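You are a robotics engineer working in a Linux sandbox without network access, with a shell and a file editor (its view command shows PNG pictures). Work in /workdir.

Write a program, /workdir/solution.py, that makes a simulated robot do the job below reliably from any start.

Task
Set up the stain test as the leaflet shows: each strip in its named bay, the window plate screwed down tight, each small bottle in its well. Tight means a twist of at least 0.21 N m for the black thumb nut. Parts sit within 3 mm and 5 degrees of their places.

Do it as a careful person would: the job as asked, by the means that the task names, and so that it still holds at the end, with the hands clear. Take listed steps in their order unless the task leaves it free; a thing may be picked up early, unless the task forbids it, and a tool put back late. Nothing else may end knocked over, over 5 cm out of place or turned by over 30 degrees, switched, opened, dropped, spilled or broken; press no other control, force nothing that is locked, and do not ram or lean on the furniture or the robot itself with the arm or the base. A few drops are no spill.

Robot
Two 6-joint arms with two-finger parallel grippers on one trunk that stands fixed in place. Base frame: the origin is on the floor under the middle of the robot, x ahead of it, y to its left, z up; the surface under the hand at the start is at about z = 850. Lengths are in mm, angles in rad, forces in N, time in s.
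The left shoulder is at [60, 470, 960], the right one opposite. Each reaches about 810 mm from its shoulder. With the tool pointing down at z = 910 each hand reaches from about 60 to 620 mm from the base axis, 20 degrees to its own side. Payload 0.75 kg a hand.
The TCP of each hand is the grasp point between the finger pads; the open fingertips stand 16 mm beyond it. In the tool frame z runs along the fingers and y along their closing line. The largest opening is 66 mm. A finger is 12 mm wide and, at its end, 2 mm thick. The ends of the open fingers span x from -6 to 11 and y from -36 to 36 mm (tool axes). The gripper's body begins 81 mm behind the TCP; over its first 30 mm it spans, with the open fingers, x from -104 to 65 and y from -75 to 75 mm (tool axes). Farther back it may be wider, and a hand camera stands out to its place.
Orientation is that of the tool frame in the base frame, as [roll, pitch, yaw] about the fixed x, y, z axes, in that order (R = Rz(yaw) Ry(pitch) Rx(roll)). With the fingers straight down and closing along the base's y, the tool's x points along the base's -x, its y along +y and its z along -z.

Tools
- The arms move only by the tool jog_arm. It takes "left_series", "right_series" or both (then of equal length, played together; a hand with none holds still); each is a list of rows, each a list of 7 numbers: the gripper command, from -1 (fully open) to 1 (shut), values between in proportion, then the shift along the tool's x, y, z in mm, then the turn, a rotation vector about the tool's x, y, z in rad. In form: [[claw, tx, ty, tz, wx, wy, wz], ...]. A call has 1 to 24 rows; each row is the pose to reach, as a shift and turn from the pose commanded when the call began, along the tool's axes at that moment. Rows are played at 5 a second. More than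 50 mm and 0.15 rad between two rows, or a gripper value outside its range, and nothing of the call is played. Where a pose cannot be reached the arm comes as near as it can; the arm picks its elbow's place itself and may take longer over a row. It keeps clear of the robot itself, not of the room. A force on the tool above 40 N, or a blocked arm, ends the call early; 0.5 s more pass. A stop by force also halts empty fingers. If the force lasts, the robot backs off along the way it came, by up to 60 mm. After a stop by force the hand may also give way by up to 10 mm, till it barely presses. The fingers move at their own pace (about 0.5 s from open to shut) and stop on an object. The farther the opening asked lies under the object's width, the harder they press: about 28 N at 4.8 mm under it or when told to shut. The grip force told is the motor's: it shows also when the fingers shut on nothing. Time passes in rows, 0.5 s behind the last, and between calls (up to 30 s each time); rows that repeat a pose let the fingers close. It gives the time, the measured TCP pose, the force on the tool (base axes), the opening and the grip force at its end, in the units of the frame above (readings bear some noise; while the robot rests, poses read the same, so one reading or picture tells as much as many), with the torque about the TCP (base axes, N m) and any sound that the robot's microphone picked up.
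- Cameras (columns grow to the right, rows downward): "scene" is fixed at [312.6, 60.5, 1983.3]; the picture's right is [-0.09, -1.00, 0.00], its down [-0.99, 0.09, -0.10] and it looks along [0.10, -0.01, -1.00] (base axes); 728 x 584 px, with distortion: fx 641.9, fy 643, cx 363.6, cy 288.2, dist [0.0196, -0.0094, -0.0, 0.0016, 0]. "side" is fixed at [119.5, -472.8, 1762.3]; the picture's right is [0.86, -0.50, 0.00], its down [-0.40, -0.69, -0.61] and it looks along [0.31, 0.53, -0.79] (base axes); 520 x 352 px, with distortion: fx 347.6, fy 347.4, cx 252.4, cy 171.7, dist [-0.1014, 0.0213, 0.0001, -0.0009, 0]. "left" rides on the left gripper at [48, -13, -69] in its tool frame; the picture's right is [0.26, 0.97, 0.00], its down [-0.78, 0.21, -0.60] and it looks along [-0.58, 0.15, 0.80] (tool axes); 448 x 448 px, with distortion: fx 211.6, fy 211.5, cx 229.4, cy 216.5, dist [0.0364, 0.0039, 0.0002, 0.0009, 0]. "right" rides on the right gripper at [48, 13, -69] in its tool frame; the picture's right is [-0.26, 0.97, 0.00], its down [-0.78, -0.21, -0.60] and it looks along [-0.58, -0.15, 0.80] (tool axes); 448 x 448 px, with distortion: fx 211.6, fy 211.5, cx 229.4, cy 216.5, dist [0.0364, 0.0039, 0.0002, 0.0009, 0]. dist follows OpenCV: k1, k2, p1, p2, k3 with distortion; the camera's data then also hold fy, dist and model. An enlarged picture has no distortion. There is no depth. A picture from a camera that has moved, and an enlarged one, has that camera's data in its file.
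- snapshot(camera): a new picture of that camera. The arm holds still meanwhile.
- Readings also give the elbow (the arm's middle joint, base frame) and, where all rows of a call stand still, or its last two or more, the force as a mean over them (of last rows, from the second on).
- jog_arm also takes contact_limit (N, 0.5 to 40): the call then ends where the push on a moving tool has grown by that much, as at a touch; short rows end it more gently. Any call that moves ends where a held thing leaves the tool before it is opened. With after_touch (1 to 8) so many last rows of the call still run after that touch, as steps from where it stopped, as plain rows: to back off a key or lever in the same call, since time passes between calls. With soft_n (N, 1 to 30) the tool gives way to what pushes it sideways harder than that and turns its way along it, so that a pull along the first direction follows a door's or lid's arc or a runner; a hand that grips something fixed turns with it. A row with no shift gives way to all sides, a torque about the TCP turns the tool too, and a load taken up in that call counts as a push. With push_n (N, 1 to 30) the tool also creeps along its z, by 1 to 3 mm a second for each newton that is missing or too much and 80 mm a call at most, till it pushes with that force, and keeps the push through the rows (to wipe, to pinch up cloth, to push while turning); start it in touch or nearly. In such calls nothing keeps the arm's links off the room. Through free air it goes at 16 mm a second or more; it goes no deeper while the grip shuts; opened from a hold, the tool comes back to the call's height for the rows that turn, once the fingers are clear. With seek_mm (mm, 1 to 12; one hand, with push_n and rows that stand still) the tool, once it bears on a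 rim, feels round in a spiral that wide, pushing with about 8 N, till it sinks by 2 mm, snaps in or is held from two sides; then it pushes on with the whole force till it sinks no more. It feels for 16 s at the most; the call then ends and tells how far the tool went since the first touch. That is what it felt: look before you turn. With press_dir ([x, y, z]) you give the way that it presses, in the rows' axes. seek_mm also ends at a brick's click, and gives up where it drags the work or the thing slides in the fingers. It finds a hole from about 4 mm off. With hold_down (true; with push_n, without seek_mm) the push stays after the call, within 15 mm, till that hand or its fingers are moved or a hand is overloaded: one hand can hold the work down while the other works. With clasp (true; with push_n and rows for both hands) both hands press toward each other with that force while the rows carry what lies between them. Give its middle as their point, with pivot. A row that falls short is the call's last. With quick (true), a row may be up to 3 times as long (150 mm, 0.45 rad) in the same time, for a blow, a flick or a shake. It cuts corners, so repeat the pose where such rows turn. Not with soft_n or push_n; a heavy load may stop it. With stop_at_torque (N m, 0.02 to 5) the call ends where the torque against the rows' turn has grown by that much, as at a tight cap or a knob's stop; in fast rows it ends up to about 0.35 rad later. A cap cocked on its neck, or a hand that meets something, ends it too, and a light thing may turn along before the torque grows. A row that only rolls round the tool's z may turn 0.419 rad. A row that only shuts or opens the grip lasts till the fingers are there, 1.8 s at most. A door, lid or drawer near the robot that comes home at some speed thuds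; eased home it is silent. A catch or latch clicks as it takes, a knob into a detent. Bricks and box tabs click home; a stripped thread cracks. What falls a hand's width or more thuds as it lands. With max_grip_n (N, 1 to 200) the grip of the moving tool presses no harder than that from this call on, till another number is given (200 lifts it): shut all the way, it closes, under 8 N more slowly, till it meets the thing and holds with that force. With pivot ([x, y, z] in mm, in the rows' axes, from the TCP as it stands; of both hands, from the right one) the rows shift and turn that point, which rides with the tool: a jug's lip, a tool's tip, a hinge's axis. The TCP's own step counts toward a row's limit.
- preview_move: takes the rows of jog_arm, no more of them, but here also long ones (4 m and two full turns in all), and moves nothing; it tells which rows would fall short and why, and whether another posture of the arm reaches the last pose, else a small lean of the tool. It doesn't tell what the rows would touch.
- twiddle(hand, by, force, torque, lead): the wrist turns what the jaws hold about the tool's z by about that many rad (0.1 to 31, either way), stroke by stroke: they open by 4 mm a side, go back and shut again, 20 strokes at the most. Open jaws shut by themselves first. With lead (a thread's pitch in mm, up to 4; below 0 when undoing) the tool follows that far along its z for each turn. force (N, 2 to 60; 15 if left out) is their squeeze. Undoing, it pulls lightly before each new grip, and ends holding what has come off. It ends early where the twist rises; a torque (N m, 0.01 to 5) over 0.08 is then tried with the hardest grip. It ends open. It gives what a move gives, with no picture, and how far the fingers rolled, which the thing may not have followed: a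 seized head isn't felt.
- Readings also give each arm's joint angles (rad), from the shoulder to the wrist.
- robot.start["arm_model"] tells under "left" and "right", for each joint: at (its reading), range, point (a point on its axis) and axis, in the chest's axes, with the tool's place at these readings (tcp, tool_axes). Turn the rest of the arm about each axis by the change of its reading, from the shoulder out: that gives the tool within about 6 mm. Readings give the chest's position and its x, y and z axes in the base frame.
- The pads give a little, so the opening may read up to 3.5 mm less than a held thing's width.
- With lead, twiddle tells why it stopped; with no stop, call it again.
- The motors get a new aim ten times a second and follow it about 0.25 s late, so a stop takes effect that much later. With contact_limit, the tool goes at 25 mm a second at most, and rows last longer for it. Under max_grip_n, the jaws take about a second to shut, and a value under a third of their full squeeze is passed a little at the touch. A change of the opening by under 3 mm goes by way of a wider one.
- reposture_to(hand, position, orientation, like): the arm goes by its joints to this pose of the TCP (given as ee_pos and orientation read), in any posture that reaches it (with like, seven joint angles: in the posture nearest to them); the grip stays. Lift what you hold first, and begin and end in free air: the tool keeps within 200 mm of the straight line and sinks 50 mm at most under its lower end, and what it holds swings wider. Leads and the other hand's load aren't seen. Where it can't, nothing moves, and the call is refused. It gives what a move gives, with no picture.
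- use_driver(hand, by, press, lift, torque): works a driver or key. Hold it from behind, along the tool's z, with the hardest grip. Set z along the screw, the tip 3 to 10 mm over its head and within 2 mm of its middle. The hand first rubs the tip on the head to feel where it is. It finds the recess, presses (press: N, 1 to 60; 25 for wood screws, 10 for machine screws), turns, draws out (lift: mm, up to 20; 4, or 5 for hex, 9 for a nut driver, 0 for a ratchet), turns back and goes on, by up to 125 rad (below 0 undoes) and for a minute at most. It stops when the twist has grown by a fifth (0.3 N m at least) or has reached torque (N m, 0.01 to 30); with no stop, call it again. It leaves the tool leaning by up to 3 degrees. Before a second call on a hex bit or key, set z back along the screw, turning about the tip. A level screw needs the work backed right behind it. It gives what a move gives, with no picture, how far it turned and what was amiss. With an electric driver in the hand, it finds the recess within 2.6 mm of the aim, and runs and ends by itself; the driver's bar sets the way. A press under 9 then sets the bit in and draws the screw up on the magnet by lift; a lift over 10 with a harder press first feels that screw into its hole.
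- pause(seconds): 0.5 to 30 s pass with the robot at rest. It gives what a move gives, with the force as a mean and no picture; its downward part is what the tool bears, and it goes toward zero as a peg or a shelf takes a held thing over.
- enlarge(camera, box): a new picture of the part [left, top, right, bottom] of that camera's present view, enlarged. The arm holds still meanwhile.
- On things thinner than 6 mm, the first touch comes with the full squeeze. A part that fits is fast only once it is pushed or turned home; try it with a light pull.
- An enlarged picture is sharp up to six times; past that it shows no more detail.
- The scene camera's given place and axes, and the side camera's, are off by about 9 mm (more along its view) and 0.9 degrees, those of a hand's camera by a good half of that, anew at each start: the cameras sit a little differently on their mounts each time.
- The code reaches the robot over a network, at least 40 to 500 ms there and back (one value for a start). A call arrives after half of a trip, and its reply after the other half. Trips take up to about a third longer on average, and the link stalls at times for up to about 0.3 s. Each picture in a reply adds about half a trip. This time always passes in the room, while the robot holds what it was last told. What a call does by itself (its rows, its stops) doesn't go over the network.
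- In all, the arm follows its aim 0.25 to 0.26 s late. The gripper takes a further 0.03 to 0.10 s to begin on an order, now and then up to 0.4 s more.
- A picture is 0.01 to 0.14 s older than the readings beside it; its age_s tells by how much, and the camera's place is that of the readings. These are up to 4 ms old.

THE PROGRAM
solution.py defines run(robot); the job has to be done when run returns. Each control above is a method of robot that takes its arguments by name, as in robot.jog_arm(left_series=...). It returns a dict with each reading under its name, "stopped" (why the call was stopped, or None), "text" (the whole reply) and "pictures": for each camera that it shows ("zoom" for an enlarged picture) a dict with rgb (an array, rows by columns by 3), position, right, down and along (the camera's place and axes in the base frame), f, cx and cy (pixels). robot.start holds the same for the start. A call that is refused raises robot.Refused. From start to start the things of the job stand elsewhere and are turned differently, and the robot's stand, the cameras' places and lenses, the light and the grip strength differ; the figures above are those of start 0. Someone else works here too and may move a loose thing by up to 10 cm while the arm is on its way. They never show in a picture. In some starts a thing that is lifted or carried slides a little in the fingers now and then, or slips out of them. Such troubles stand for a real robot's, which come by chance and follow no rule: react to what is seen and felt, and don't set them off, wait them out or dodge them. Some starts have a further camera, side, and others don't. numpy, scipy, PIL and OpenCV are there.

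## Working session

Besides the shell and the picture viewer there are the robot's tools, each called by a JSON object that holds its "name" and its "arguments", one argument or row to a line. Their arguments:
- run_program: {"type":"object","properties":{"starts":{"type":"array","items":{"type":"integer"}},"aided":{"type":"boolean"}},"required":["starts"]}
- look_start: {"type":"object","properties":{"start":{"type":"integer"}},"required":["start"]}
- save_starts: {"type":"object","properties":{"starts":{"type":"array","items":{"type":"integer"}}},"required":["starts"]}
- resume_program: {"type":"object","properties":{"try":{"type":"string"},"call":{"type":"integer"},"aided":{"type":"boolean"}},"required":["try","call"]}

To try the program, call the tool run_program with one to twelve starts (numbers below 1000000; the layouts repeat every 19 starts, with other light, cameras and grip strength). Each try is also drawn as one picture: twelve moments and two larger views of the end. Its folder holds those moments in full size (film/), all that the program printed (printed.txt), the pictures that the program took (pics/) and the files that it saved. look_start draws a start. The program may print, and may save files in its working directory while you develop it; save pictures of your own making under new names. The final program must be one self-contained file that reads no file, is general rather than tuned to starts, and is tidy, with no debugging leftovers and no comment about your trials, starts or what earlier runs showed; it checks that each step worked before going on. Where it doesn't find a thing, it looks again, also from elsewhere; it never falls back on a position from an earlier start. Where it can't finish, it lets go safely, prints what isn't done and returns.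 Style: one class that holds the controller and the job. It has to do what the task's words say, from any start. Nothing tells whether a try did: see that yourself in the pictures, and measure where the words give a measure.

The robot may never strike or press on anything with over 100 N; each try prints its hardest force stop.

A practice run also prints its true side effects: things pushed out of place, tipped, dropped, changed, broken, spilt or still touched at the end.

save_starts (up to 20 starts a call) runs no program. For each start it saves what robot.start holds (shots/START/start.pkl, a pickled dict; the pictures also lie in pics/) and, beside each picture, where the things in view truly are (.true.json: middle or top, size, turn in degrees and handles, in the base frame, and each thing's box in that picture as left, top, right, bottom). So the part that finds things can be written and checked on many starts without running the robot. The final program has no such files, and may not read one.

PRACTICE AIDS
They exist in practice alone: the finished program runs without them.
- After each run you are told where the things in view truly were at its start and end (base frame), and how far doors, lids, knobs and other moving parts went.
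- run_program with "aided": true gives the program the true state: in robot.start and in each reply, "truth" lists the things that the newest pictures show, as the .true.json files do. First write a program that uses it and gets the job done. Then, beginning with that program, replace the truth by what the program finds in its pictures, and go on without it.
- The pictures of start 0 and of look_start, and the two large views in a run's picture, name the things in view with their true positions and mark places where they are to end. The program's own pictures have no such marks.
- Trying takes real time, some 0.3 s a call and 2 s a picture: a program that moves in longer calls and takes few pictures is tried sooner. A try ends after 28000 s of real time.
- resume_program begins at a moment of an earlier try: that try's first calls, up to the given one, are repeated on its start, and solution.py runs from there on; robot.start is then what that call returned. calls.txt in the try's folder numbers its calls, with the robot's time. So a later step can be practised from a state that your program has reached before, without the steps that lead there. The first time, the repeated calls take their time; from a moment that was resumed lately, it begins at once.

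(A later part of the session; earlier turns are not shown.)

```bash
cd /workdir; cmp solution.py runs/046_start1012/solution.py && echo same; sed -n 1,520p solution.py
```

```text
same
"""Sets up the stain test: the strips in their bays, the window plate screwed down tight, the bottles in their wells.

The things are found by fitting their shapes to pictures. The hands' pictures also keep correcting a model of each
arm's errors. The geometry, the vision and the arms' model come first; the class StainTest runs the robot.
Lengths are in mm and angles in rad, unless degrees are named."""
from collections import Counter
from contextlib import suppress
from functools import partial
from itertools import chain, product
from types import SimpleNamespace as Record

import cv2
import numpy as np
from numpy.linalg import inv, norm
from scipy import ndimage
from scipy.optimize import linprog
from scipy.spatial import ConvexHull
from scipy.spatial.transform import Rotation

# ---------------------------------------------------------------- rigid motions

DEG = np.pi / 180
UP = np.array([0.0, 0.0, 1.0])


def frame(R=None, p=None):
    T = np.eye(4)
    if R is not None:
        T[:3, :3] = R
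    if p is not None:
        T[:3, 3] = p
    return T


def rot(v):
    return cv2.Rodrigues(np.asarray(v, float))[0]


def rot_log(R):
    return Rotation.from_matrix(R).as_rotvec()


def rot_z(a):
    c, s = np.cos(a), np.sin(a)
    return np.array([[c, -s, 0], [s, c, 0], [0, 0, 1.0]])


def skew(v):
    return np.array([[0, -v[2], v[1]], [v[2], 0, -v[0]], [-v[1], v[0], 0.0]])


def wrap(a, period=2 * np.pi):
    return (a + period / 2) % period - period / 2


def unit(v):
    v = np.asarray(v, float)
    return v / np.maximum(norm(v, axis=-1, keepdims=True), 1e-9)


def apply(T, points):
    return np.asarray(points, float) @ T[:3, :3].T + T[:3, 3]


def flat(x, y, z, yaw=0.0):
    """A level pose."""
    return frame(rot_z(yaw), [x, y, z])


def yaw_of(T):
    return np.arctan2(T[1, 0] - T[0, 1], T[0, 0] + T[1, 1])


def tilt_of(T):
    return np.arccos(np.clip(T[..., 2, 2], -1, 1))


def shifted(T, shift, turn=np.zeros(3)):
    """One pose or many, shifted and turned in place."""
    T = T.copy()
    T[..., :3, 3] += shift
    if np.any(turn):
        T[..., :3, :3] = rot(turn) @ T[..., :3, :3]
    return T


def motion(twist, centre):
    """The rigid motion that turns by twist[3:] about centre and shifts by twist[:3]."""
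    R = rot(twist[3:])
    return frame(R, centre + twist[:3] - R @ centre)


def gap(A, B):
    """Shift and turn, in the common frame, that take pose A to pose B."""
    return np.r_[B[:3, 3] - A[:3, 3], rot_log(B[:3, :3] @ A[:3, :3].T)]


def blend(A, B, s):
    return motion(gap(A, B) * s, A[:3, 3]) @ A


def move_twist(source, target):
    """Matrix that restates a small twist about the point source as one about the point target."""
    M = np.eye(6)
    M[:3, 3:] = -skew(target - source)
    return M


def spread(mm, deg):
    """Covariance of a twist from standard deviations (one number or three each)."""
    return np.diag(np.r_[np.broadcast_to(mm, 3), np.broadcast_to(deg, 3) * DEG] ** 2.0)


def turned(cov, R):
    M = np.kron(np.eye(2), R)
    return M @ cov @ M.T

# ---------------------------------------------------------------- shapes of the things

COLOURS = dict(table=(88, 118, 152), wood=(215, 170, 112), black=(42, 41, 40), finger=(36, 34, 33),
               red=(165, 36, 26), yellow=(200, 158, 24), plastic=(140, 136, 124), pine=(205, 172, 108),
               composite=(135, 84, 48), metal=(150, 142, 134), steel=(160, 135, 105), paper=(228, 220, 208),
               brass=(170, 125, 30))
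MATERIALS = list(COLOURS)


def box_outline(x, y, size_x, size_y):
    return np.array([x, y]) + np.array([[-1, -1], [1, -1], [1, 1], [-1, 1]]) * [size_x / 2, size_y / 2]


def round_outline(x, y, radius, n=32):
    a = 2 * np.pi * np.arange(n) / n
    return np.c_[x + radius * np.cos(a), y + radius * np.sin(a)]


def prism_planes(outline, z0, z1):
    side = unit(np.roll(outline, -1, 0) - outline)
    n = np.c_[side[:, 1], -side[:, 0]]
    walls = np.c_[n, np.zeros(len(n)), -(n * outline).sum(1)]
    return np.vstack([walls, [0, 0, 1, -z1], [0, 0, -1, z0]])


def edge_rows(a, b, outward, cone, radius, step):
    """Samples along an edge: point, tangent, outward direction, cosine of its normal cone, rounding."""
    n = max(1, int(round(norm(b - a) / step)))
    points = a + (b - a) * ((np.arange(n) + 0.5) / n)[:, None]
    return np.c_[points, np.tile(np.r_[unit(b - a), unit(outward), cone, radius], (n, 1))]


def prism_edges(outline, z0, z1, bevel, step, hole=False, top_only=False):
    """Edge samples of a prism, or of a hole through one; an outline of many corners stands for a circle."""
    count, sign, rows = len(outline), -1 if hole else 1, []
    centre, circle = outline.mean(0), count > 12
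    for a, b in zip(outline, np.roll(outline, -1, 0)):
        along = unit(b - a)
        out = sign * np.array([along[1], -along[0]])
        bulge = norm(a - centre) - norm((a + b) / 2 - centre) if circle else 0
        inset = out * (bevel - sign * bulge)
        for z, up in [(z1 - bevel, 1)] + ([] if top_only else [(z0 + bevel, -1)]):
            rows.append(edge_rows(np.r_[a - inset, z], np.r_[b - inset, z], np.r_[out, up],
                                  -0.5 if top_only else 0.7, bevel, step))
    if hole or top_only or z1 - z0 < 7:
        return np.vstack(rows)
    if circle:
        uprights = [(centre, out, 0.7071, norm(outline[0] - centre)) for out in round_outline(0, 0, 1, 4)]
    else:
        half = np.cos(np.pi / count)
        outs = unit(unit(outline - np.roll(outline, 1, 0)) + unit(outline - np.roll(outline, -1, 0)))
        uprights = [(c - out * bevel / half, out, half, bevel) for c, out in zip(outline, outs)]
    rows += [edge_rows(np.r_[c, z0 + bevel + 1], np.r_[c, z1 - bevel - 1], np.r_[out, 0], cone, radius, step)
             for c, out, cone, radius in uprights]
    return np.vstack(rows)


def prism(material, outline, z0, z1, holes=(), bevel=0.0, step=3.0, top_only=False, use_edges=True):
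    edges = [prism_edges(outline, z0, z1, bevel, step, False, top_only)]
    edges += [prism_edges(h, z0, z1, 0.0, step, True, top_only) for h in holes]
    coarse = lambda o: o[::2] if len(o) > 12 else o
    corners = np.vstack([np.c_[outline, np.full(len(outline), z)] for z in (z0, z1)])
    return solid(material, prism_planes(coarse(outline), z0, z1), corners,
                 np.vstack(edges) if use_edges else np.zeros((0, 11)),
                 [prism_planes(coarse(h), z0 - 1, z1 + 1) for h in holes])


def solid(material, planes, corners, edges, holes=()):
    centre = (corners.min(0) + corners.max(0)) / 2
    return Record(material=MATERIALS.index(material), planes=planes, holes=holes, edges=edges, corners=corners,
                  centre=centre, radius=norm(corners - centre, axis=1).max(), half=corners.max(0) - centre,
                  round=len(corners) > 16)


def hull(material, corners, edges=np.zeros((0, 11))):
    corners = np.asarray(corners, float)
    return solid(material, np.unique(ConvexHull(corners).equations.round(5), axis=0), corners, edges)


def cone(material, z0, r0, z1, r1, step=2.5):
    """A slim cone, with samples along its sides and across its tip."""
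    sides = np.vstack([edge_rows(z0 * UP + 2 * UP, z1 * UP - UP, np.r_[out, 0], 0.7071, 0, step)
                       for out in round_outline(0, 0, 1, 4)])
    sides[:, 10] = np.interp(sides[:, 2], [z0, z1], [r0, r1])
    ends = [np.c_[round_outline(0, 0, r, 12), np.full(12, z)] for z, r in ((z0, r0), (z1, r1))]
    tip = prism_edges(round_outline(0, 0, r1, 16), z1 - 1, z1, 0, step)[::2]
    return hull(material, np.vstack(ends), np.vstack([sides, tip]))


def wedge(material, tip, base, step=2.0):
    """The solid between two quadrilaterals, with samples on its long edges and round its tip."""
    tip, base = np.asarray(tip, float), np.asarray(base, float)
    middle, following = (tip.mean(0) + base.mean(0)) / 2, [1, 2, 3, 0]
    faces = unit(np.cross(base[following] - tip, tip[following] - base))
    faces *= np.sign((faces * (tip - middle)).sum(1))[:, None]
    end = unit(np.cross(tip[2] - tip[0], tip[3] - tip[1]))
    end *= np.sign(end @ (tip[0] - middle))
    edges = [(tip[i], base[i], faces[i], faces[i - 1]) for i in range(4)]
    edges += [(tip[i], tip[following[i]], faces[i], end) for i in range(4)]
    rows = [edge_rows(a, b, m + n, unit(m + n) @ m, 0.0, step) for a, b, m, n in edges]
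    return hull(material, np.vstack([tip, base]), np.vstack(rows))

# ---------------------------------------------------------------- fitting shapes to pictures


def make_view(picture):
    """A pinhole view of a picture; pose takes camera axes (right, down, along) to the base frame.

    Its riders are the bodies that move with the camera, with their poses in its axes."""
    rgb, f = np.ascontiguousarray(picture["rgb"]), float(picture["f"])
    cx, cy = float(picture["cx"]), float(picture["cy"])
    if picture.get("dist") is not None:
        K = np.array([[f, 0, cx], [0, picture.get("fy", f), cy], [0, 0, 1]])
        maps = cv2.initUndistortRectifyMap(K, np.asarray(picture["dist"], float), None,
                                           np.array([[f, 0, cx], [0, f, cy], [0, 0, 1]]), rgb.shape[1::-1], cv2.CV_32F)
        rgb = cv2.remap(rgb, *maps, cv2.INTER_CUBIC, borderMode=cv2.BORDER_REPLICATE)
    axes = np.array([picture["right"], picture["down"], picture["along"]], float).T
    u, _, vt = np.linalg.svd(axes)
    return Record(rgb=rgb, smooth=cv2.GaussianBlur(rgb.astype(np.float32), (0, 0), 0.8), f=f,
                  centre=np.array([cx, cy]), size=np.array(rgb.shape[1::-1]), riders=[],
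                  pose=frame(u @ vt, picture["position"]))


def project(view, points):
    local = apply(inv(view.pose), points)
    return view.centre + view.f * local[..., :2] / np.maximum(local[..., 2:], 1e-3), local[..., 2]


def in_view(view, pixels, margin=0):
    return ((pixels >= margin) & (pixels <= view.size - 1 - margin)).all(-1)


def sample(image, pixels):
    pixels = np.asarray(pixels, np.float32)
    grid = pixels.reshape(len(pixels), -1, 2)
    values = cv2.remap(image, grid, None, cv2.INTER_LINEAR, borderMode=cv2.BORDER_REPLICATE)
    return values.reshape(pixels.shape[:-1] + image.shape[2:])


def span_inside(planes, origin, directions):
    """Where rays enter and leave a convex body."""
    rate = directions @ planes[:, :3].T
    t = -(planes[:, :3] @ origin + planes[:, 3]) / np.where(np.abs(rate) < 1e-9, 1e-9, rate)
    entering = rate <= -1e-9
    return np.where(entering, t, -np.inf).max(1), np.where(entering, np.inf, t).min(1)


def cast(bodies, origin, directions):
    """First hit of each ray among bodies (pairs of shape and pose): distance, material and body number."""
    depth = np.full(len(directions), np.inf)
    material, owner = np.zeros(len(directions), int), np.full(len(directions), -1)
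    for number, (shape, pose) in enumerate(bodies):
        o, d = apply(inv(pose), origin), directions @ pose[:3, :3]
        for part in shape:
            to = part.centre - o
            near = np.flatnonzero(to @ to - np.maximum(d @ to, 0) ** 2 < part.radius ** 2)
            enter, leave = span_inside(part.planes, o, d[near])
            for hole in part.holes:
                start, end = span_inside(hole, o, d[near])
                enter = np.where((start <= enter) & (enter < end), end, enter)
            hit = (enter < leave) & (enter > 0) & (enter < depth[near])
            depth[near[hit]], material[near[hit]], owner[near[hit]] = enter[hit], part.material, number
    return depth, material, owner


def contrast_table():
    """For each pair of materials the change of colour that marks their border (zero: no usable border)."""
    table = np.zeros((len(MATERIALS), len(MATERIALS), 3))
    for (i, a), (j, b) in product(enumerate(MATERIALS), repeat=2):
        ca, cb = np.array(COLOURS[a], float), np.array(COLOURS[b], float)
        dark = [m in ("black", "finger") for m in (a, b)]
        if i == j or all(dark) or "steel" in (a, b) or (a == "black" and b in ("plastic", "pine", "composite")):
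            continue
        if "brass" in (a, b):
            table[i, j] = unit(ca - cb) * ("black" in (a, b))
        elif any(dark):
            table[i, j] = unit(ca - cb)
        elif a in ("red", "yellow") and b != a:
            table[i, j] = unit(unit(ca) * (unit(ca) @ cb) - cb)
        elif norm(unit(ca) - unit(cb)) > 0.13:
            table[i, j] = 1.6 * unit(unit(ca) - unit(cb))
    return table


CONTRAST = contrast_table()
METAL, FINGER, STEEL, PAPER, *BRIGHT = map(MATERIALS.index, ("metal", "finger", "steel", "paper", "red", "yellow"))


def outline_samples(view, bodies, others, limit=700):
    """The points of the bodies' outlines that the view shows, each with its normal and colour change."""
    origin, rows, kinds = view.pose[:3, 3], [], []
    for number, (shape, pose) in enumerate(bodies):
        R = pose[:3, :3]
        for part in shape:
            e = part.edges
            rows.append(np.c_[apply(pose, e[:, :3]), e[:, 3:6] @ R.T, e[:, 6:9] @ R.T, e[:, 9:], np.arange(len(e))])
            kinds += [(number, part.material)] * len(e)
    e, kinds = np.vstack(rows), np.array(kinds)
    sight = e[:, :3] - origin
    across = np.cross(e[:, 3:6], unit(sight))
    normal = unit(across)
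    facing = (normal * e[:, 6:9]).sum(1)
    crease = e[:, 9] < 0
    sideways = e[:, 6:9] - np.outer(np.ones(len(e)), bodies[0][1][:3, 2]) * (e[:, 6:9] @ bodies[0][1][:3, 2])[:, None]
    normal *= np.sign(np.where(crease, (normal * sideways).sum(1), facing))[:, None]
    distance = norm(sight, axis=1)
    lean = np.clip(e[:, 10] / np.maximum(distance * norm(across, axis=1), 1e-6), 0, 0.9)[:, None]
    inward = unit(sight - e[:, 3:6] * (sight * e[:, 3:6]).sum(1)[:, None])
    normal = normal * np.sqrt(1 - lean ** 2) - inward * lean
    points = e[:, :3] + normal * e[:, 10:11]
    pixels, depth = project(view, points)
    keep = np.flatnonzero((np.abs(facing) > e[:, 9]) & (depth > 15) & in_view(view, pixels, 4)
                          & (norm(across, axis=1) > 0.25))
    keep = keep[np.linspace(0, len(keep) - 1, min(len(keep), 2 * limit)).astype(int)]
    points, normal, kinds, distance = points[keep], normal[keep], kinds[keep], distance[keep]
    side = np.maximum(0.6 + 0.5 * np.minimum(e[keep, 10], 2), 2.0 * distance / view.f)[:, None] * normal
    everything, n = [*bodies, *others, *((shape, view.pose @ pose) for shape, pose in view.riders)], len(points)
    probes = np.vstack([points - side, points + side, points + 2.5 * side, points - 2.0 * side])
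    reach, material, owner = cast(everything, origin, unit(probes - origin))
    inner, outer = material[:n], material[n:2 * n]
    metal = ((inner == METAL) | (outer == METAL) | (outer == PAPER)) & ~np.isin(inner, BRIGHT)
    colour = CONTRAST[inner, outer]
    good = (owner[:n] == kinds[:, 0]) & (inner == kinds[:, 1]) & (reach[:n] > distance - 25)
    good &= (norm(colour, axis=1) > 0) | (metal & (outer != STEEL))
    good &= (reach[n:2 * n] > distance - 6) & (material[2 * n:3 * n] == outer) & (material[3 * n:] == inner)
    good &= (outer != FINGER) | (inner == FINGER)
    good = np.flatnonzero(good)
    good = good[np.linspace(0, len(good) - 1, min(len(good), limit)).astype(int)]
    return Record(points=points[good], normals=normal[good], colour=colour[good], metal=metal[good],
                  index=keep[good])


def image_normals(view, points, normals):
    pixels, depth = project(view, points)
    n = normals @ view.pose[:3, :3]
    return pixels, unit(n[:, :2]), view.f / np.maximum(depth * norm(n[:, :2], axis=1), 1e-3)


def edge_response(change, samples):
    """How well changes of colour (samples by places by 3) fit the border expected at each sample."""
    expected = np.einsum("nkc,nc->nk", change, samples.colour)
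    return np.where(samples.metal[:, None], 0.8 * norm(change, axis=-1), expected)


def find_edges(view, samples, D, reach):
    """Distance in pixels from each sample, moved by D, to its edge in the picture, and that edge's strength."""
    points, normals = apply(D, samples.points), samples.normals @ D[:3, :3].T
    pixels, across, scale = image_normals(view, points, normals)
    steps = np.arange(-int(reach) - 3, int(reach) + 4)
    line = pixels[:, None] + steps[None, :, None] * across[:, None]
    beside = 1.2 * across[:, None, ::-1] * [1, -1]
    profile = sum(sample(view.smooth, line + k * beside) for k in (-1, 0, 1)) / 3
    response = edge_response((profile[:, :-2] - profile[:, 2:]) / 2, samples)
    left, mid, right = response[:, :-2], response[:, 1:-1], response[:, 2:]
    offsets = steps[2:-2]
    peaks = np.where((mid >= left) & (mid > right), np.sqrt(np.maximum(mid, 0)), 0)
    merit = peaks * np.exp(-0.7 * (offsets / reach) ** 2)
    rows, best = np.arange(len(points)), merit.argmax(1)
    l, m, r = left[rows, best], mid[rows, best], right[rows, best]
    offset = offsets[best] + np.clip(0.5 * (l - r) / np.minimum(l - 2 * m + r, -1e-6), -0.5, 0.5)
    strength = np.where((merit[rows, best] > 0) & in_view(view, pixels, 3), m, 0)
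    return offset, strength, points, normals * scale[:, None]


def best_shifts(view, samples, reach, count):
    """The picture shifts, up to reach pixels, at which the outline meets the most edges."""
    pick = np.linspace(0, len(samples.points) - 1, min(len(samples.points), 220)).astype(int)
    few = Record(colour=samples.colour[pick], metal=samples.metal[pick])
    pixels, across, _ = image_normals(view, samples.points[pick], samples.normals[pick])
    step = max(1.5, reach / 16)
    soft = cv2.GaussianBlur(view.smooth, (0, 0), 0.7 * step)
    axis = np.arange(-int(reach / step), int(reach / step) + 1) * step
    shifts = np.stack(np.meshgrid(axis, axis), -1).reshape(-1, 2)
    at, probe = pixels[:, None] + shifts, 1.3 * step * across[:, None]
    response = edge_response(sample(soft, at - probe) - sample(soft, at + probe), few)
    score = (np.clip(response / 45, -0.3, 1) * in_view(view, at)).mean(0) - 0.04 * (shifts ** 2).sum(1) / reach ** 2
    score = score.reshape(len(axis), -1)
    peaks = np.flatnonzero(score == ndimage.maximum_filter(score, 5))
    return shifts[peaks[np.argsort(-score.ravel()[peaks])][:count]]


def refine(views, samples, twist, centre, prior, reaches):
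    """Robust Gauss-Newton steps on the twist; returns it with the information that the edges gave."""
    information, found, total = np.zeros((6, 6)), 0.0, 0
    for reach in reaches:
        D = motion(twist, centre)
        J, offset, strength = [], [], []
        for view, s in zip(views, samples):
            if len(s.points):
                o, m, points, normals = find_edges(view, s, D, reach)
                J.append(np.c_[normals, np.cross(points - centre - twist[:3], normals)])
                offset.append(o)
                strength.append(m)
        J, offset, strength = np.vstack(J), np.concatenate(offset), np.concatenate(strength)
        trust = np.clip((strength - 1.2) / 5, 0, 1) / (0.25 + len(J) / 60)
        step = np.zeros(6)
        for width in np.array([1.0, 0.6, 0.4, 0.3]) * max(reach, 2.5):
            weight = trust / (1 + ((offset - J @ step) / width) ** 2) ** 2 * min(1, (4 / reach) ** 2)
            information = J.T @ (J * weight[:, None])
            step = np.linalg.solve(information + prior, J.T @ (weight * offset) - prior @ twist)
        twist = twist + step
        found, total = ((strength > 2.0) / (1 + ((offset - J @ step) / 1.3) ** 4)).sum(), len(J)
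    return Record(twist=twist, information=information, count=found, share=found / max(total, 1))


def fit(views, bodies, others, centre, cov, tries=3):
    """The rigid motion D of the bodies, about centre and within cov, that best explains the views.

    share is the part of the expected outline that was found, information what the edges tell of the twist."""
    centre, prior = np.asarray(centre, float), inv(cov)
    moved = lambda D: [(shape, D @ pose) for shape, pose in bodies]

    def samples_at(twist):
        D, sets = motion(twist, centre), []
        for view in views:
            s = outline_samples(view, moved(D), others)
            s.points, s.normals = apply(inv(D), s.points), s.normals @ D[:3, :3]
            sets.append(s)
        return sets

    best = Record(twist=np.zeros(6), information=np.zeros((6, 6)), count=0.0, share=0.0, merit=-np.inf)
    first = samples_at(best.twist)
    view, s = max(zip(views, first), key=lambda pair: len(pair[1].points))
    if len(s.points) >= 8:
        middle = s.points.mean(0)
        J = view.f / project(view, middle)[1] * view.pose[:3, :2].T @ move_twist(centre, middle)[:3]
        seen = J @ cov @ J.T + 0.25 * np.eye(2)
        reach = float(np.clip(3 * np.sqrt(np.linalg.eigvalsh(seen)[-1]), 4, 0.3 * view.size[0]))
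        for shift in best_shifts(view, s, reach, tries):
            twist = cov @ J.T @ np.linalg.solve(seen, shift)
            for reaches in ([min(12, 3 + reach / 3), min(8, 3 + reach / 6)], [6, 4], [3, 3]):
                sets = samples_at(twist)
                if sum(len(s.points) for s in sets) < 8:
                    break
                result = refine(views, sets, twist, centre, prior, reaches)
                twist = result.twist
            else:
                result.merit = result.share * min(1, result.count / 30) - 0.004 * twist @ prior @ twist
                best = max(best, result, key=lambda r: r.merit)
                if best.merit > 0.8:
                    break
    best.D, best.cov = motion(best.twist, centre), inv(best.information + prior)
    return best


# ---------------------------------------------------------------- the arms

HANDS = ("left", "right")
SIDE = dict(left=1, right=-1)
SHOULDER = {hand: np.array([60.0, 470 * side, 960]) for hand, side in SIDE.items()}
UPPER_ARM, CRANK, FOREARM, TOOL_LENGTH = np.hypot(60, 300), np.arctan2(60, 300), 300.0, 199.7
JOINT_LOW = np.array([-2.6, -1.7, CRANK + 0.3, -2.6, 0.2, -2.9])
JOINT_HIGH = np.array([2.6, 1.18, 2.9, 2.6, 2.1, 2.9])
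DOWN = np.diag([-1.0, 1, -1])
OPENING = 66.0


def grip_for(opening):
    return float(np.clip(1 - 2 * opening / OPENING, -1, 1))


def turns(axis, angles):
    """Rotation matrices about x, y or z (axis 0, 1 or 2) for an array of angles."""
    c, s, i, j = np.cos(angles), np.sin(angles), (axis + 1) % 3, (axis + 2) % 3
    R = np.zeros(np.shape(angles) + (3, 3))
    R[..., axis, axis], R[..., i, i], R[..., j, j], R[..., j, i], R[..., i, j] = 1, c, c, s, -s
    return R


def linkage(hand, q):
    """Tool pose, crook of the upper arm, elbow, wrist and joint axes at the joint angles q (one set or many)."""
    a, b, c, d, e, f = np.moveaxis(np.asarray(q, float), -1, 0)
    waist = turns(2, a)
    forearm = waist @ turns(1, b + c)
    rolled = forearm @ turns(2, d)
    R = rolled @ turns(1, e) @ turns(2, f)
    crook = SHOULDER[hand] + UPPER_ARM * np.cos(CRANK) * (waist @ turns(1, b))[..., 2]
    elbow = SHOULDER[hand] + UPPER_ARM * (waist @ turns(1, b + CRANK))[..., 2]
    wrist = elbow + FOREARM * forearm[..., 2]
    tool = np.zeros(R.shape[:-2] + (4, 4))
    tool[..., :3, :3], tool[..., :3, 3], tool[..., 3, 3] = R, wrist + TOOL_LENGTH * R[..., 2], 1
    axes = [waist[..., 2], waist[..., 1], waist[..., 1], forearm[..., 2], rolled[..., 1], R[..., 2]]
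    return Record(tool=tool, crook=crook, elbow=elbow, wrist=wrist, axes=axes)


def forward(hand, q):
    return linkage(hand, q).tool


def inverse(hand, T):
    """Joint angles, elbow up, for one tool pose or many; out of reach the arm comes out straight."""
    w = T[..., :3, 3] - TOOL_LENGTH * T[..., :3, 2] - SHOULDER[hand]
    a = np.arctan2(w[..., 1], w[..., 0])
    bend = np.arccos(np.clip(((w ** 2).sum(-1) - UPPER_ARM ** 2 - FOREARM ** 2) / (2 * UPPER_ARM * FOREARM), -1, 1))
    b = (np.arctan2(np.hypot(w[..., 0], w[..., 1]), w[..., 2]) - CRANK
         - np.arctan2(FOREARM * np.sin(bend), UPPER_ARM + FOREARM * np.cos(bend)))
    M = np.swapaxes(turns(2, a) @ turns(1, b + bend + CRANK), -1, -2) @ T[..., :3, :3]
    return np.stack([a, b, bend + CRANK, np.arctan2(M[..., 1, 2], M[..., 0, 2]),
                     np.arccos(np.clip(M[..., 2, 2], -1, 1)), np.arctan2(M[..., 2, 1], -M[..., 2, 0])], -1)


def leeway(q):
    """How far each joint is from the nearer end of its range."""
```

```bash
cd /workdir; grep -nE "open\(|pickle|import |print\(|truth|np\.save|imwrite|time\.sleep|^class " solution.py; grep -n "#" solution.py | cut -c1-170
```

```text
6:from collections import Counter
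7:from contextlib import suppress
8:from functools import partial
9:from itertools import chain, product
10:from types import SimpleNamespace as Record
12:import cv2
13:import numpy as np
14:from numpy.linalg import inv, norm
15:from scipy import ndimage
16:from scipy.optimize import linprog
17:from scipy.spatial import ConvexHull
18:from scipy.spatial.transform import Rotation
1020:class Setback(Exception):
1024:class Blocked(Setback):
1028:class StainTest:
2110:                    print(f"Giving up: {setback}.")
2112:                print(f"Trying again: {setback}.")
2114:        print("\n".join(f"Not done: {words}." for words, _ in steps) or "The stain test is set up.")
20:# ---------------------------------------------------------------- rigid motions
118:# ---------------------------------------------------------------- shapes of the things
220:# ---------------------------------------------------------------- fitting shapes to pictures
463:# ---------------------------------------------------------------- the arms
531:# An arm's errors: joint zeros, sag, the shoulder's pose, the hand's pose on the wrist, and what is left near by.
565:# ---------------------------------------------------------------- the things of the job
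566:# Each has its origin under its middle. The plank lies along its y; a strip, the plate and its rest along their x.
568:# The height of the table, and how far behind the plank's middle the wall stands.
573:# A thumb nut: how far it drops over its stud, its pitch, the angle between its flats, the opening that clears it,
574:# the turns that bring it near the plate, and the twist aimed at (N m; at least 0.21 is asked for).
763:# ---------------------------------------------------------------- room and reach
883:# ---------------------------------------------------------------- finding things by their colour
885:# Against the table: log red over green, log blue over green and log green, then the tolerances of hue and of light.
1005:# ---------------------------------------------------------------- the controller and the job
1007:# For each joint: half the band in which friction holds it, the least step worth making, the size of a free step
1008:# (rad), its stiffness (N mm a rad) and how far a radian of it moves the hand (mm).
1048:    # ------------------------------------------------------------ readings
1090:    # ------------------------------------------------------------ moving
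1254:    # ------------------------------------------------------------ seeing
1572:    # ------------------------------------------------------------ planning carries
1675:    # ------------------------------------------------------------ taking and placing
1951:    # ------------------------------------------------------------ screwing
2041:    # ------------------------------------------------------------ the job
```

```bash
cd /workdir; sed -n 1005,1480p solution.py
```

```text
# ---------------------------------------------------------------- the controller and the job

# For each joint: half the band in which friction holds it, the least step worth making, the size of a free step
# (rad), its stiffness (N mm a rad) and how far a radian of it moves the hand (mm).
BAND = np.array([2.5, 19, 5, 1.5, 1.5, 1]) / 1000
SLACK = np.array([0.8, 2.5, 3, 1.5, 1.5, 2]) / 1000
EASE = np.array([10, 6, 8, 15, 15, 20]) / 1000
STIFFNESS = np.array([80, 100, 220, 12, 35, 10]) * 1000.0
LEVERS = np.array([650, 650, 500, 300, 300, 280])
PARKED = {hand: np.array([-1.6 * side, -0.47, 1.87, 0, 1.72, 0]) for hand, side in SIDE.items()}
PATIENCE = 4500.0
PAST_FINGERS = (0, -0.45, 1)
STANDING = spread([0.5, 0.5, 0.01], [0.01, 0.01, 0.15])


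class Setback(Exception):
    """A step did not go as planned."""


class Blocked(Setback):
    """No arm can get at a thing."""


class StainTest:
    def __init__(self, robot):
        self.robot, self.reading = robot, robot.start
        self.arms = [self.new_arm(hand) for hand in HANDS]
        self.plank, self.rest = make_thing("plank", plank_shape()), make_rest()
        self.plate, self.nuts = make_plate(), [make_nut(), make_nut()]
        self.strips = [make_strip(material) for material in BAYS]
        self.bottles = [make_bottle("ketchup", "red"), make_bottle("mustard", "yellow")]
        self.loose = [self.plate, *self.bottles, *self.strips, *self.nuts]
        self.bench, self.bare, self.scene_fix, self.screwed_down = [], None, None, False
        self.in_order, self.orderly_sight = True, None
        self.random = np.random.default_rng(0)

    def new_arm(self, hand):
        T = forward(hand, self.joints(hand))
        mount = inv(T) @ make_view(self.reading["pictures"][hand]).pose
        return Record(hand=hand, errors=np.zeros(30), cov=np.diag(ERROR_SPREAD ** 2), seen_at=self.joints(hand),
                      given_mount=None, mount=mount, aim=T, bias=np.array([0, -20, -2, 0, 0, 0]) / 1000,
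                      grip=-1.0, load=None, in_hand=None, calibrated=False)

    # ------------------------------------------------------------ readings

    def call(self, name, **arguments):
        try:
            reply = getattr(self.robot, name)(**arguments)
        except self.robot.Refused as refusal:
            raise Setback(f"the robot refused {name}: {refusal}") from None
        if "left_ee_pos" in reply:
            self.reading = reply
        for arm in self.arms:
            if arm.load and self.opening(arm) < 3:
                thing, arm.load = arm.load, None
                thing.doubtful = True
                raise Setback(f"the {thing.name} has slipped out of the fingers")
        return reply

    def joints(self, hand):
        """The motors' angles, from the tool's pose, which is read more finely than they are."""
        R = Rotation.from_euler("xyz", self.reading[hand + "_orientation"]).as_matrix()
        return inverse(hand, frame(R, self.reading[hand + "_ee_pos"]))

    def tool(self, arm):
        return true_tool(arm, self.joints(arm.hand))

    def opening(self, arm):
        return self.reading[arm.hand + "_gripper_width"]

    def lead(self, arm):
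        """How far the joints' aims lie ahead of the joints."""
        return inverse(arm.hand, arm.aim) - self.joints(arm.hand)

    def holder(self, thing):
        return next((arm for arm in self.arms if arm.load is thing), None)

    def pose_of(self, thing):
        arm = self.holder(thing)
        return self.tool(arm) @ arm.in_hand if arm else thing.pose

    def known(self, *but):
        things = [self.plank, self.rest, *self.loose]
        return [t for t in things if t.pose is not None and not any(t is other for other in but)]

    # ------------------------------------------------------------ moving

    def send(self, arm, aims, hold=1, **options):
        """Plays the tool's aims as rows. Tells whether a stop on torque ended them; other stops are setbacks."""
        rows, last = [], arm.aim
        for aim in aims:
            step = gap(last, aim)
            n = int(max(norm(step[:3]) / 48, norm(step[3:]) / 0.145)) + 1
            rows += [blend(last, aim, (i + 1) / n) for i in range(n)]
            last = aim
        rows += [last] * hold
        while rows:
            count = 24 if len(rows) <= 24 else 20
            part, rows = rows[:count], rows[count:]
            series = [np.r_[arm.grip, T[:3, 3], rot_log(T[:3, :3])].tolist() for T in inv(arm.aim) @ part]
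            stopped = self.call("jog_arm", **{arm.hand + "_series": series}, **options)["stopped"]
            arm.aim = forward(arm.hand, self.joints(arm.hand)) if stopped else part[-1]
            if stopped and "stop_at_torque" in options and "torque" in stopped:
                return True
            if stopped:
                raise Setback(f"the {arm.hand} arm was stopped: {stopped}")
        return False

    def anchor(self, arm):
        """Sets the arm's aim anew where it stands, so that the program and the robot agree on it."""
        aim = forward(arm.hand, np.maximum(self.joints(arm.hand) + arm.bias, JOINT_LOW - 0.1))
        self.call("reposture_to", hand=arm.hand, position=aim[:3, 3].tolist(),
                  orientation=Rotation.from_matrix(aim[:3, :3]).as_euler("xyz").tolist(),
                  like=list(self.reading[arm.hand + "_joint angles"]))
        arm.aim = aim

    def grip(self, arm, opening):
        arm.grip = grip_for(opening)
        self.send(arm, [], hold=2)

    def swing(self, arm, postures):
        """Goes by the joints through postures."""
        aims, last, q = [], inverse(arm.hand, arm.aim), self.joints(arm.hand)
        for posture in postures:
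            goal = posture + arm.bias + BAND * np.sign(posture - q)
            n = int(np.abs((goal - last) * LEVERS).max() / 38) + 1
            aims += list(forward(arm.hand, np.linspace(last, goal, n + 1)[[*range(1, n + 1), n]]))
            last, q = goal, posture
        self.send(arm, aims)
        if np.abs(self.lead(arm) - arm.bias).max() > 0.08:
            raise Setback(f"the {arm.hand} arm did not get where it was sent")

    def line(self, arm, *poses, step=8, push=0.0, drag=0.0, free=True, **options):
        """Goes straight through poses, each joint's aim leading it by its friction.

        With push it bears down with that force, and with drag it also pulls along its way with that force."""
        last = q = self.joints(arm.hand)
        lead, aims, start = arm.bias if push else self.lead(arm), [], self.tool(arm)
        for T in poses:
            d = gap(start, T)
            force = drag * np.r_[d[:2] / max(norm(d[:2]), 1), 0] - push * UP
            n = int(max(norm(d[:3]), 200 * norm(d[3:])) / step) + 1
            for goal in motor_angles(arm, np.array([blend(start, T, (i + 1) / n) for i in range(n)])):
                if leeway(goal).min() < -0.1:
                    raise Setback(f"the {arm.hand} arm can't reach that far")
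                moves = np.abs(goal - last) > SLACK
                lead, last = np.where(moves, arm.bias + BAND * np.sign(goal - last), lead), np.where(moves, goal, last)
                if push:
                    lead[1], last = arm.bias[1] + BAND[1], goal
                aims.append(last + lead + jacobian(arm.hand, goal)[:3].T @ force / STIFFNESS)
            start = T
        tight = self.send(arm, forward(arm.hand, np.array(aims)), **options)
        if free and not push:
            self.learn(arm, lead, last != q)
        return tight

    def learn(self, arm, expected, moved):
        """Corrects each joint's bias from where it came to rest in free air."""
        lead, at_edge = self.lead(arm), np.abs(expected - arm.bias) > 0.95 * BAND
        bias = arm.bias + 0.7 * np.where(at_edge & moved, lead - expected, 0)
        arm.bias = np.clip(np.clip(bias, lead - 1.3 * BAND - 0.002, lead + 1.3 * BAND + 0.002), -0.06, 0.06)

    def settle(self, arm, T, mm=1.0, deg=0.5, tries=3, step=10):
        """Goes straight to T and trims the joints till the tool is that near it."""
        bias = arm.bias
        self.line(arm, T, step=step)
        scale = np.array([mm, mm, max(mm, 2), max(deg, 1) * DEG, max(deg, 1) * DEG, deg * DEG])
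        for _ in range(tries):
            q, miss = self.joints(arm.hand), gap(self.tool(arm), T) / scale
            if np.abs(miss).max() < 1:
                break
            J = jacobian(arm.hand, q) / scale[:, None]
            change = np.linalg.solve(J.T @ J + np.diag(1 / EASE ** 2), J.T @ miss)
            moves, lead = np.abs(change) > SLACK, arm.bias + BAND * np.sign(change)
            self.send(arm, [forward(arm.hand, q + np.where(moves, change + lead, self.lead(arm)))])
            self.learn(arm, lead, moves)
            if self.tool(arm)[2, 3] > T[2, 3] + 9 and miss[2] * scale[2] < -9:
                arm.bias = bias
                raise Blocked(f"something holds up the {arm.hand} hand")

    def raised(self, arm, T, height):
        """The pose above T from which the shoulder alone brings the tool down to it."""
        q = motor_angles(arm, T)
        q[1] += height / jacobian(arm.hand, q)[2, 1]
        return true_tool(arm, q)

    def rise(self, arm, height=RISE):
        """Lifts the tool straight up, as far as the arm reaches."""
        T = self.tool(arm)
        up = shifted(T, height * UP)
        if leeway(motor_angles(arm, up)).min() < 0:
            up = self.raised(arm, T, height)
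        lead = np.where(np.arange(6) == 1, arm.bias - BAND, self.lead(arm))
        self.send(arm, [forward(arm.hand, self.joints(arm.hand) + lead)])
        self.line(arm, up, step=12)

    def obstacles(self, arm, *but, margin=0.0):
        """What an arm has to keep clear of: shapes, poses and margins. A missing bottle may stand anywhere."""
        other = next(a for a in self.arms if a is not arm)
        centres, radii = arm_balls(other, self.joints(other.hand)[None], self.tool(other)[None], OPENING)
        boxes = [((centres[0] - radii[:, None]).min(0), (centres[0] + radii[:, None]).max(0))]
        boxes += [(at - [80, 80, 200], at + [80, 80, 40]) for at in SHOULDER.values()]
        missing = [bottle for bottle in self.bottles if bottle.doubtful and bottle.pose is None]
        boxes += [([220, -900, TABLE], [900, 900, TABLE + bottle.size[2]]) for bottle in missing[:1]]
        return ([(shape, pose, margin) for shape, pose in self.bench + [(block(*box), np.eye(4)) for box in boxes]]
                + [(t.shape, t.pose, margin + 3 * (t is self.rest or not (t.mounted or t is self.plank)))
                   for t in self.known(arm.load, *but)])

    def detours(self, start, goal):
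        """Ways between two postures, as lists of postures between them, the shorter ones first."""
        def lifted(q, by, scatter=0.0):
            aside = scatter * self.random.normal(size=6) * [1, 0.5, 1, 1, 1, 1]
            return np.clip(q + by * np.array([0, -1.2, 0.5, 0, 0.7, 0]) + aside, JOINT_LOW + 0.05, JOINT_HIGH - 0.05)

        yield []
        for by in (0.08, 0.16, 0.26, 0.4, 0.6):
            yield from ([lifted((start + goal) / 2, by)], [lifted(start, by)], [lifted(goal, by)],
                        [lifted(start, by), lifted(goal, by)])
        for by in np.linspace(0.1, 0.6, 80):
            yield [lifted(q, by * self.random.uniform(0.3, 1), by / 3) for q in (start, (start + goal) / 2, goal)]

    def travel(self, arm, goal):
        """Goes to a posture by a way on which the arm and its load keep their distance from everything."""
        self.anchor(arm)
        start, effects = self.joints(arm.hand), error_effects(arm, goal)[:3]
        doubt = 2 * np.sqrt(np.linalg.eigvalsh(effects @ arm.cov @ effects.T)[-1])
        obstacles = self.obstacles(arm, margin=max(0.0, doubt - 10))
        load = apply(arm.in_hand, arm.load.outline) if arm.load else np.zeros((0, 3))
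        best, least = None, np.inf
        for between in self.detours(start, goal):
            way = [start, *between, goal]
            q = np.vstack([np.linspace(a, b, int(np.abs((b - a) * LEVERS).max() / 18) + 2)
                           for a, b in zip(way, way[1:])])
            centres, radii = arm_balls(arm, q, true_tool(arm, q), self.opening(arm), load)
            room = gaps(centres, radii, obstacles)
            wanted = np.minimum(22, np.min([room[i] + 0.25 * norm(centres - centres[i], axis=-1) for i in (0, -1)], 0))
            short = (wanted - room).max()
            if short < least:
                best, least = way[1:], short
            if short < 2:
                break
        if least > 12:
            raise Setback(f"no clear way for the {arm.hand} arm")
        self.swing(arm, best)

    def park(self, arm):
        if np.abs(self.joints(arm.hand) - PARKED[arm.hand]).max() > 0.1:
            self.travel(arm, PARKED[arm.hand])

    # ------------------------------------------------------------ seeing

    def backdrop(self, *but):
        """The bodies that may hide a thing or lie behind it in a picture."""
        return [(t.shape, self.pose_of(t)) for t in self.known(*but)] + self.bench[:1]

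    def snapshot(self, camera):
        view = make_view(self.call("snapshot", camera=camera)["pictures"][camera])
        view.camera, view.tint = camera, tints(view)
        return view

    def hand_view(self, arm):
        """A picture from the hand at rest. The arm's local errors grow unsure with the way gone since the last one."""
        if arm.given_mount is None:
            self.see_fingers(arm)
        for _ in range(4):
            view, q = self.snapshot(arm.hand), self.joints(arm.hand)
            if norm((forward(arm.hand, q) @ arm.given_mount - view.pose)[:3, 3]) < 1.2:
                break
            self.call("pause", seconds=0.6)
        keep, scale = np.exp(-np.abs((q - arm.seen_at) * LEVERS).sum() / 800), np.ones(30)
        scale[LOCAL], arm.seen_at = keep, q
        arm.errors, arm.cov = arm.errors * scale, arm.cov * np.outer(scale, scale)
        arm.cov[LOCAL, LOCAL] += np.diag(ERROR_SPREAD[LOCAL] ** 2) * (1.05 - keep ** 2)
        view.pose, view.riders = self.tool(arm) @ arm.mount, [(finger_shape(self.opening(arm)), inv(arm.mount))]
        return view

    def relocate(self, thing, pose):
        if thing is self.plank:
            for part in self.loose:
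                if part.mounted:
                    part.pose = pose @ inv(thing.pose) @ part.pose
        thing.pose = pose

    def observe(self, arm, view, thing, cov):
        """Fits a thing in the hand's picture, and shares what is amiss between its pose and the arm's errors."""
        T, centre = self.tool(arm), thing.pose[:3, 3]
        J = move_twist(T[:3, 3], centre) @ error_effects(arm, self.joints(arm.hand))
        both = cov + J @ arm.cov @ J.T
        parts = [thing] + [strip for strip in self.strips if strip.mounted and thing is self.plank]
        found = fit([view], [(part.shape, part.pose) for part in parts], self.backdrop(*parts), centre, both)
        if found.share < 0.55 or found.count < 15:
            return False
        gain, seen = arm.cov @ J.T @ inv(both), inv(found.D @ thing.pose) @ T
        arm.errors, arm.cov = arm.errors - gain @ found.twist, arm.cov - gain @ (both - found.cov) @ gain.T
        self.relocate(thing, motion(cov @ inv(both) @ found.twist, centre) @ thing.pose)
        arm.errors[LOCAL] += gap(self.tool(arm), thing.pose @ seen)
        view.pose = self.tool(arm) @ arm.mount
        return True

    def see_plank(self, arm):
        """Takes a picture from the hand and fits the plank in it, unless little of the plank is in sight."""
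        view = self.hand_view(arm)
        view.sight = len(outline_samples(view, [(self.plank.shape, self.plank.pose)], self.backdrop(self.plank)).points)
        if not self.observe(arm, view, self.plank, STANDING) and view.sight > 40:
            if not self.observe(arm, view, self.plank, 400 * STANDING):
                raise Setback("the plank is not where it was")
        return view

    def see_load(self, arm, view):
        """Measures how the load lies between the pads, where it can only slide and pivot; small moves are likelier."""
        thing, T, best, most = arm.load, self.tool(arm), None, 0.45
        pose, pads = T @ arm.in_hand, apply(T, [4.8, 0, 8])
        guesses = [(0, 0, 0.4, 0), (0, 0, 2, 0.08), (0, 0, 7, 0.15)]
        guesses += [(slide, 0, 4, 0.15) for slide in np.arange(9, apply(pose, thing.corners)[:, 2].max() - pads[2], 9)]
        guesses += [(0, pivot * side, 5, 0.2) for pivot in (15, 30, 45, 60) for side in (1, -1)]
        for slide, pivot, mm, handicap in guesses:
            if most > min(0.8, 0.95 - handicap):
                break
            guess = motion(np.r_[-slide * UP, pivot * DEG * T[:3, 1]], pads) @ pose
            found = fit([view], [(thing.shape, guess)], self.backdrop(thing), pads,
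                        turned(spread([mm, 0.25, mm], [0.25, 1.6 * mm, 0.15]), T[:3, :3]), tries=2)
            if found.share - handicap > most:
                best, most = found.D @ guess, found.share - handicap
        if best is not None:
            arm.in_hand = inv(T) @ best
        return best is not None

    def look_at(self, arm, target, distance, turn=0.0, sight=(0, 0, 1)):
        """Brings target into the hand camera's line of sight, at least that far off, the hand turned by about turn."""
        away, arm.grip = target - SHOULDER[arm.hand], grip_for(OPENING)
        ways = np.array(list(product(np.arange(-45, 46, 15), np.arange(-20, 41, 10)))) * DEG
        heading = np.arctan2(away[1], away[0])
        T = np.array([frame(rot_z(heading + yaw) @ rot([0, -lean, 0]) @ DOWN) for yaw, lean in ways])
        for distance in np.arange(distance, 450, 40):
            poses = shifted(T, target - T[:, :3, :3] @ apply(arm.mount, distance * unit(sight)))
            cost = strain(arm, poses) + crowding(arm, poses, OPENING, self.obstacles(arm, margin=distance / 10), [0])
            if np.isfinite(cost.min()):
                return self.travel(arm, motor_angles(arm, poses[(cost + ((ways[:, 0] - turn) / 0.3) ** 2).argmin()]))
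        raise Blocked(f"the {arm.hand} hand can't get a view")

    def see_fingers(self, arm):
        """Learns from the fingers in its picture where the hand's camera really sits."""
        self.call("pause", seconds=1.0)
        view, fingers = self.snapshot(arm.hand), finger_shape(self.opening(arm))
        given, best, most = inv(forward(arm.hand, self.joints(arm.hand))) @ view.pose, None, 0.75
        for depth in (0, 6, -6, 12, -12, 18, -18):
            view.pose = given @ flat(0, 0, depth)
            found = fit([view], [(fingers, np.eye(4))], [], view.pose[:3, 3], spread(4.5, 0.35))
            if found.share > most:
                best, most = inv(found.D) @ view.pose, found.share
            if most > 0.9:
                break
        if best is None:
            raise Setback(f"the {arm.hand} camera does not show the fingers clearly")
        arm.given_mount, arm.mount = given, best

    def calibrate(self, arm):
        """Learns an arm's errors from three looks at the plank."""
        for y, distance, turn in ((110, 320, self.random.uniform(-0.2, 0.2)), (60, 230, 0.6), (130, 190, -0.6)):
            self.look_at(arm, apply(self.plank.pose, [0, SIDE[arm.hand] * y, PLANK_TOP]), distance, turn)
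            self.see_plank(arm)
        arm.calibrated = True
        self.park(arm)

    def guesses(self, view, thing, others):
        """Poses at which a view may show a thing, each with a handicap: where it last was, and where its colour is."""
        if thing.pose is not None:
            yield thing.pose, 0
        marks = marks_of(view, thing.material)
        if thing is self.plank:
            marks = np.max([marks, marks_of(view, "red"), marks_of(view, "yellow"), 0.6 * marks_of(view, "black")], 0)
        else:
            marks = marks * ~covered(view, others)
        part = thing.shape[0]
        z = TABLE + self.rest.size[2] * (thing is self.plate)
        places = footprints(view, marks, 2 * part.half[:2], z + part.centre[2] + np.array([0, part.half[2]]))
        for score, x, y, yaw in places:
            yield flat(x, y, z, wrap(yaw, np.pi)), 0.4 * (places[0][0] - score) + 0.15 * (thing.pose is not None)

    def search(self, view, thing, others):
        """The pose that best explains a thing's colour and outline in a view, or None."""
        is_plank, best, most = thing is self.plank, None, 0.55
        tilt = 0.7 if view.camera == "scene" else 4
        cov = spread([6, 6, 15], [tilt, tilt, 4]) if is_plank else spread([5, 5, 0.1], [0.1, 0.1, 6])
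        for pose, handicap in self.guesses(view, thing, others):
            found = fit([view], [(thing.shape, pose)], others, pose[:3, 3], cov, tries=2)
            if found.share - handicap > most and (is_plank or overlap(thing, found.D @ pose, [self.plank]) < 0.12):
                best, most = found.D @ pose, found.share - handicap
            if most > 0.82 and (pose is thing.pose or not is_plank):
                break
        return best

    def scene_view(self):
        """A picture from the scene camera. The plank, the first time it is seen, tells where the camera really sits."""
        view = self.snapshot("scene")
        if self.scene_fix is None and (seen := self.search(view, self.plank, [])) is not None:
            self.scene_fix = self.plank.pose @ inv(seen)
        if self.scene_fix is not None:
            view.pose = self.scene_fix @ view.pose
        self.bare = bare_table(view)
        return view

    def wide_views(self, places):
        """Pictures of places on the table from high above, each by the nearer hand."""
        for place in places:
            arm = min(self.arms, key=lambda arm: norm(SHOULDER[arm.hand] - place))
            with suppress(Blocked):
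                self.look_at(arm, place, 370, sight=PAST_FINGERS)
                view = self.hand_view(arm)
                if arm.calibrated:
                    self.observe(arm, view, self.plank, 4 * STANDING)
                self.park(arm)
                yield view

    def find_plank(self):
        """Finds the plank, in the scene's view or else from the hands, and by it what stands round the work."""
        ahead = np.array([[480, y, TABLE] for y in (-20, -150, 150)])
        for view in chain([self.snapshot("scene")], self.wide_views(ahead)):
            if (seen := self.search(view, self.plank, [])) is not None:
                self.plank.pose = flat(*seen[:2, 3], TABLE, yaw_of(seen))
                self.bench = bench(self.plank.pose, leaflet_offset(view, seen))
                return
        raise Setback("the plank is not to be seen")

    def survey(self):
        """Parks the arms, and finds the plank and every thing that can still move."""
        for arm in self.arms:
            self.park(arm)
        view = self.scene_view()
        seen = self.search(view, self.plank, [(t.shape, t.pose) for t in self.loose if t.mounted])
        if seen is not None:
            if norm((seen - self.plank.pose)[:2, 3]) + 200 * abs(yaw_of(seen @ inv(self.plank.pose))) > 9:
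                self.relocate(self.plank, flat(*seen[:2, 3], TABLE, yaw_of(seen)))
        for thing in self.loose:
            if not (thing.mounted or thing.doubtful or thing.hidden):
                self.find(view, thing)
        if self.rest.pose is not None and (self.plate.doubtful or norm((self.plate.pose - self.rest.pose)[:3, 3]) > 15):
            self.find_rest(view)
        if not all(arm.calibrated for arm in self.arms):
            return
        for thing in sorted(self.loose, key=lambda thing: thing.mounted):
            if thing.doubtful or (thing.mounted and not self.stays_put(view, thing)):
                self.in_order = False
                self.track_down(thing, view)
                thing.hidden = self.shown(view, thing) < 0.6
        if self.in_order:
            self.orderly_sight = view
            for thing in self.loose:
                thing.orderly_pose = thing.pose

    def find(self, view, thing):
        """Finds a thing where it was, or standing elsewhere on the table."""
        thing.pose = self.search(view, thing, self.backdrop(thing))
        thing.doubtful = thing.pose is None
        if thing is self.plate and not thing.doubtful and abs(thing.pose[2, 3] - TABLE - self.rest.size[2]) < 1:
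            self.rest.pose = shifted(thing.pose, -self.rest.size[2] * UP)

    def note_rest(self):
        """Notes where the plate rest belongs, before the hands first come near enough to shift it."""
        if self.rest.place is None and self.rest.pose is not None:
            self.rest.place = inv(self.plank.pose) @ self.rest.pose

    def find_rest(self, view):
        """Finds the plate rest once the plate is off it, and notes whether it is still about where it belongs."""
        if (seen := self.search(view, self.rest, self.backdrop(self.rest))) is not None:
            self.rest.pose = seen
        if self.rest.place is not None:
            off = inv(self.plank.pose @ self.rest.place) @ self.rest.pose
            self.rest.mounted = norm(off[:2, 3]) < 33 and abs(wrap(yaw_of(off), np.pi)) < 20 * DEG

    def shown(self, view, thing):
        """The share of a thing's outline that a view shows where the thing is taken to be."""
        cov = spread([2, 2, 0.1], 0.5)
        return fit([view], [(thing.shape, thing.pose)], self.backdrop(thing), thing.pose[:3, 3], cov).share

    def stays_put(self, view, thing):
```

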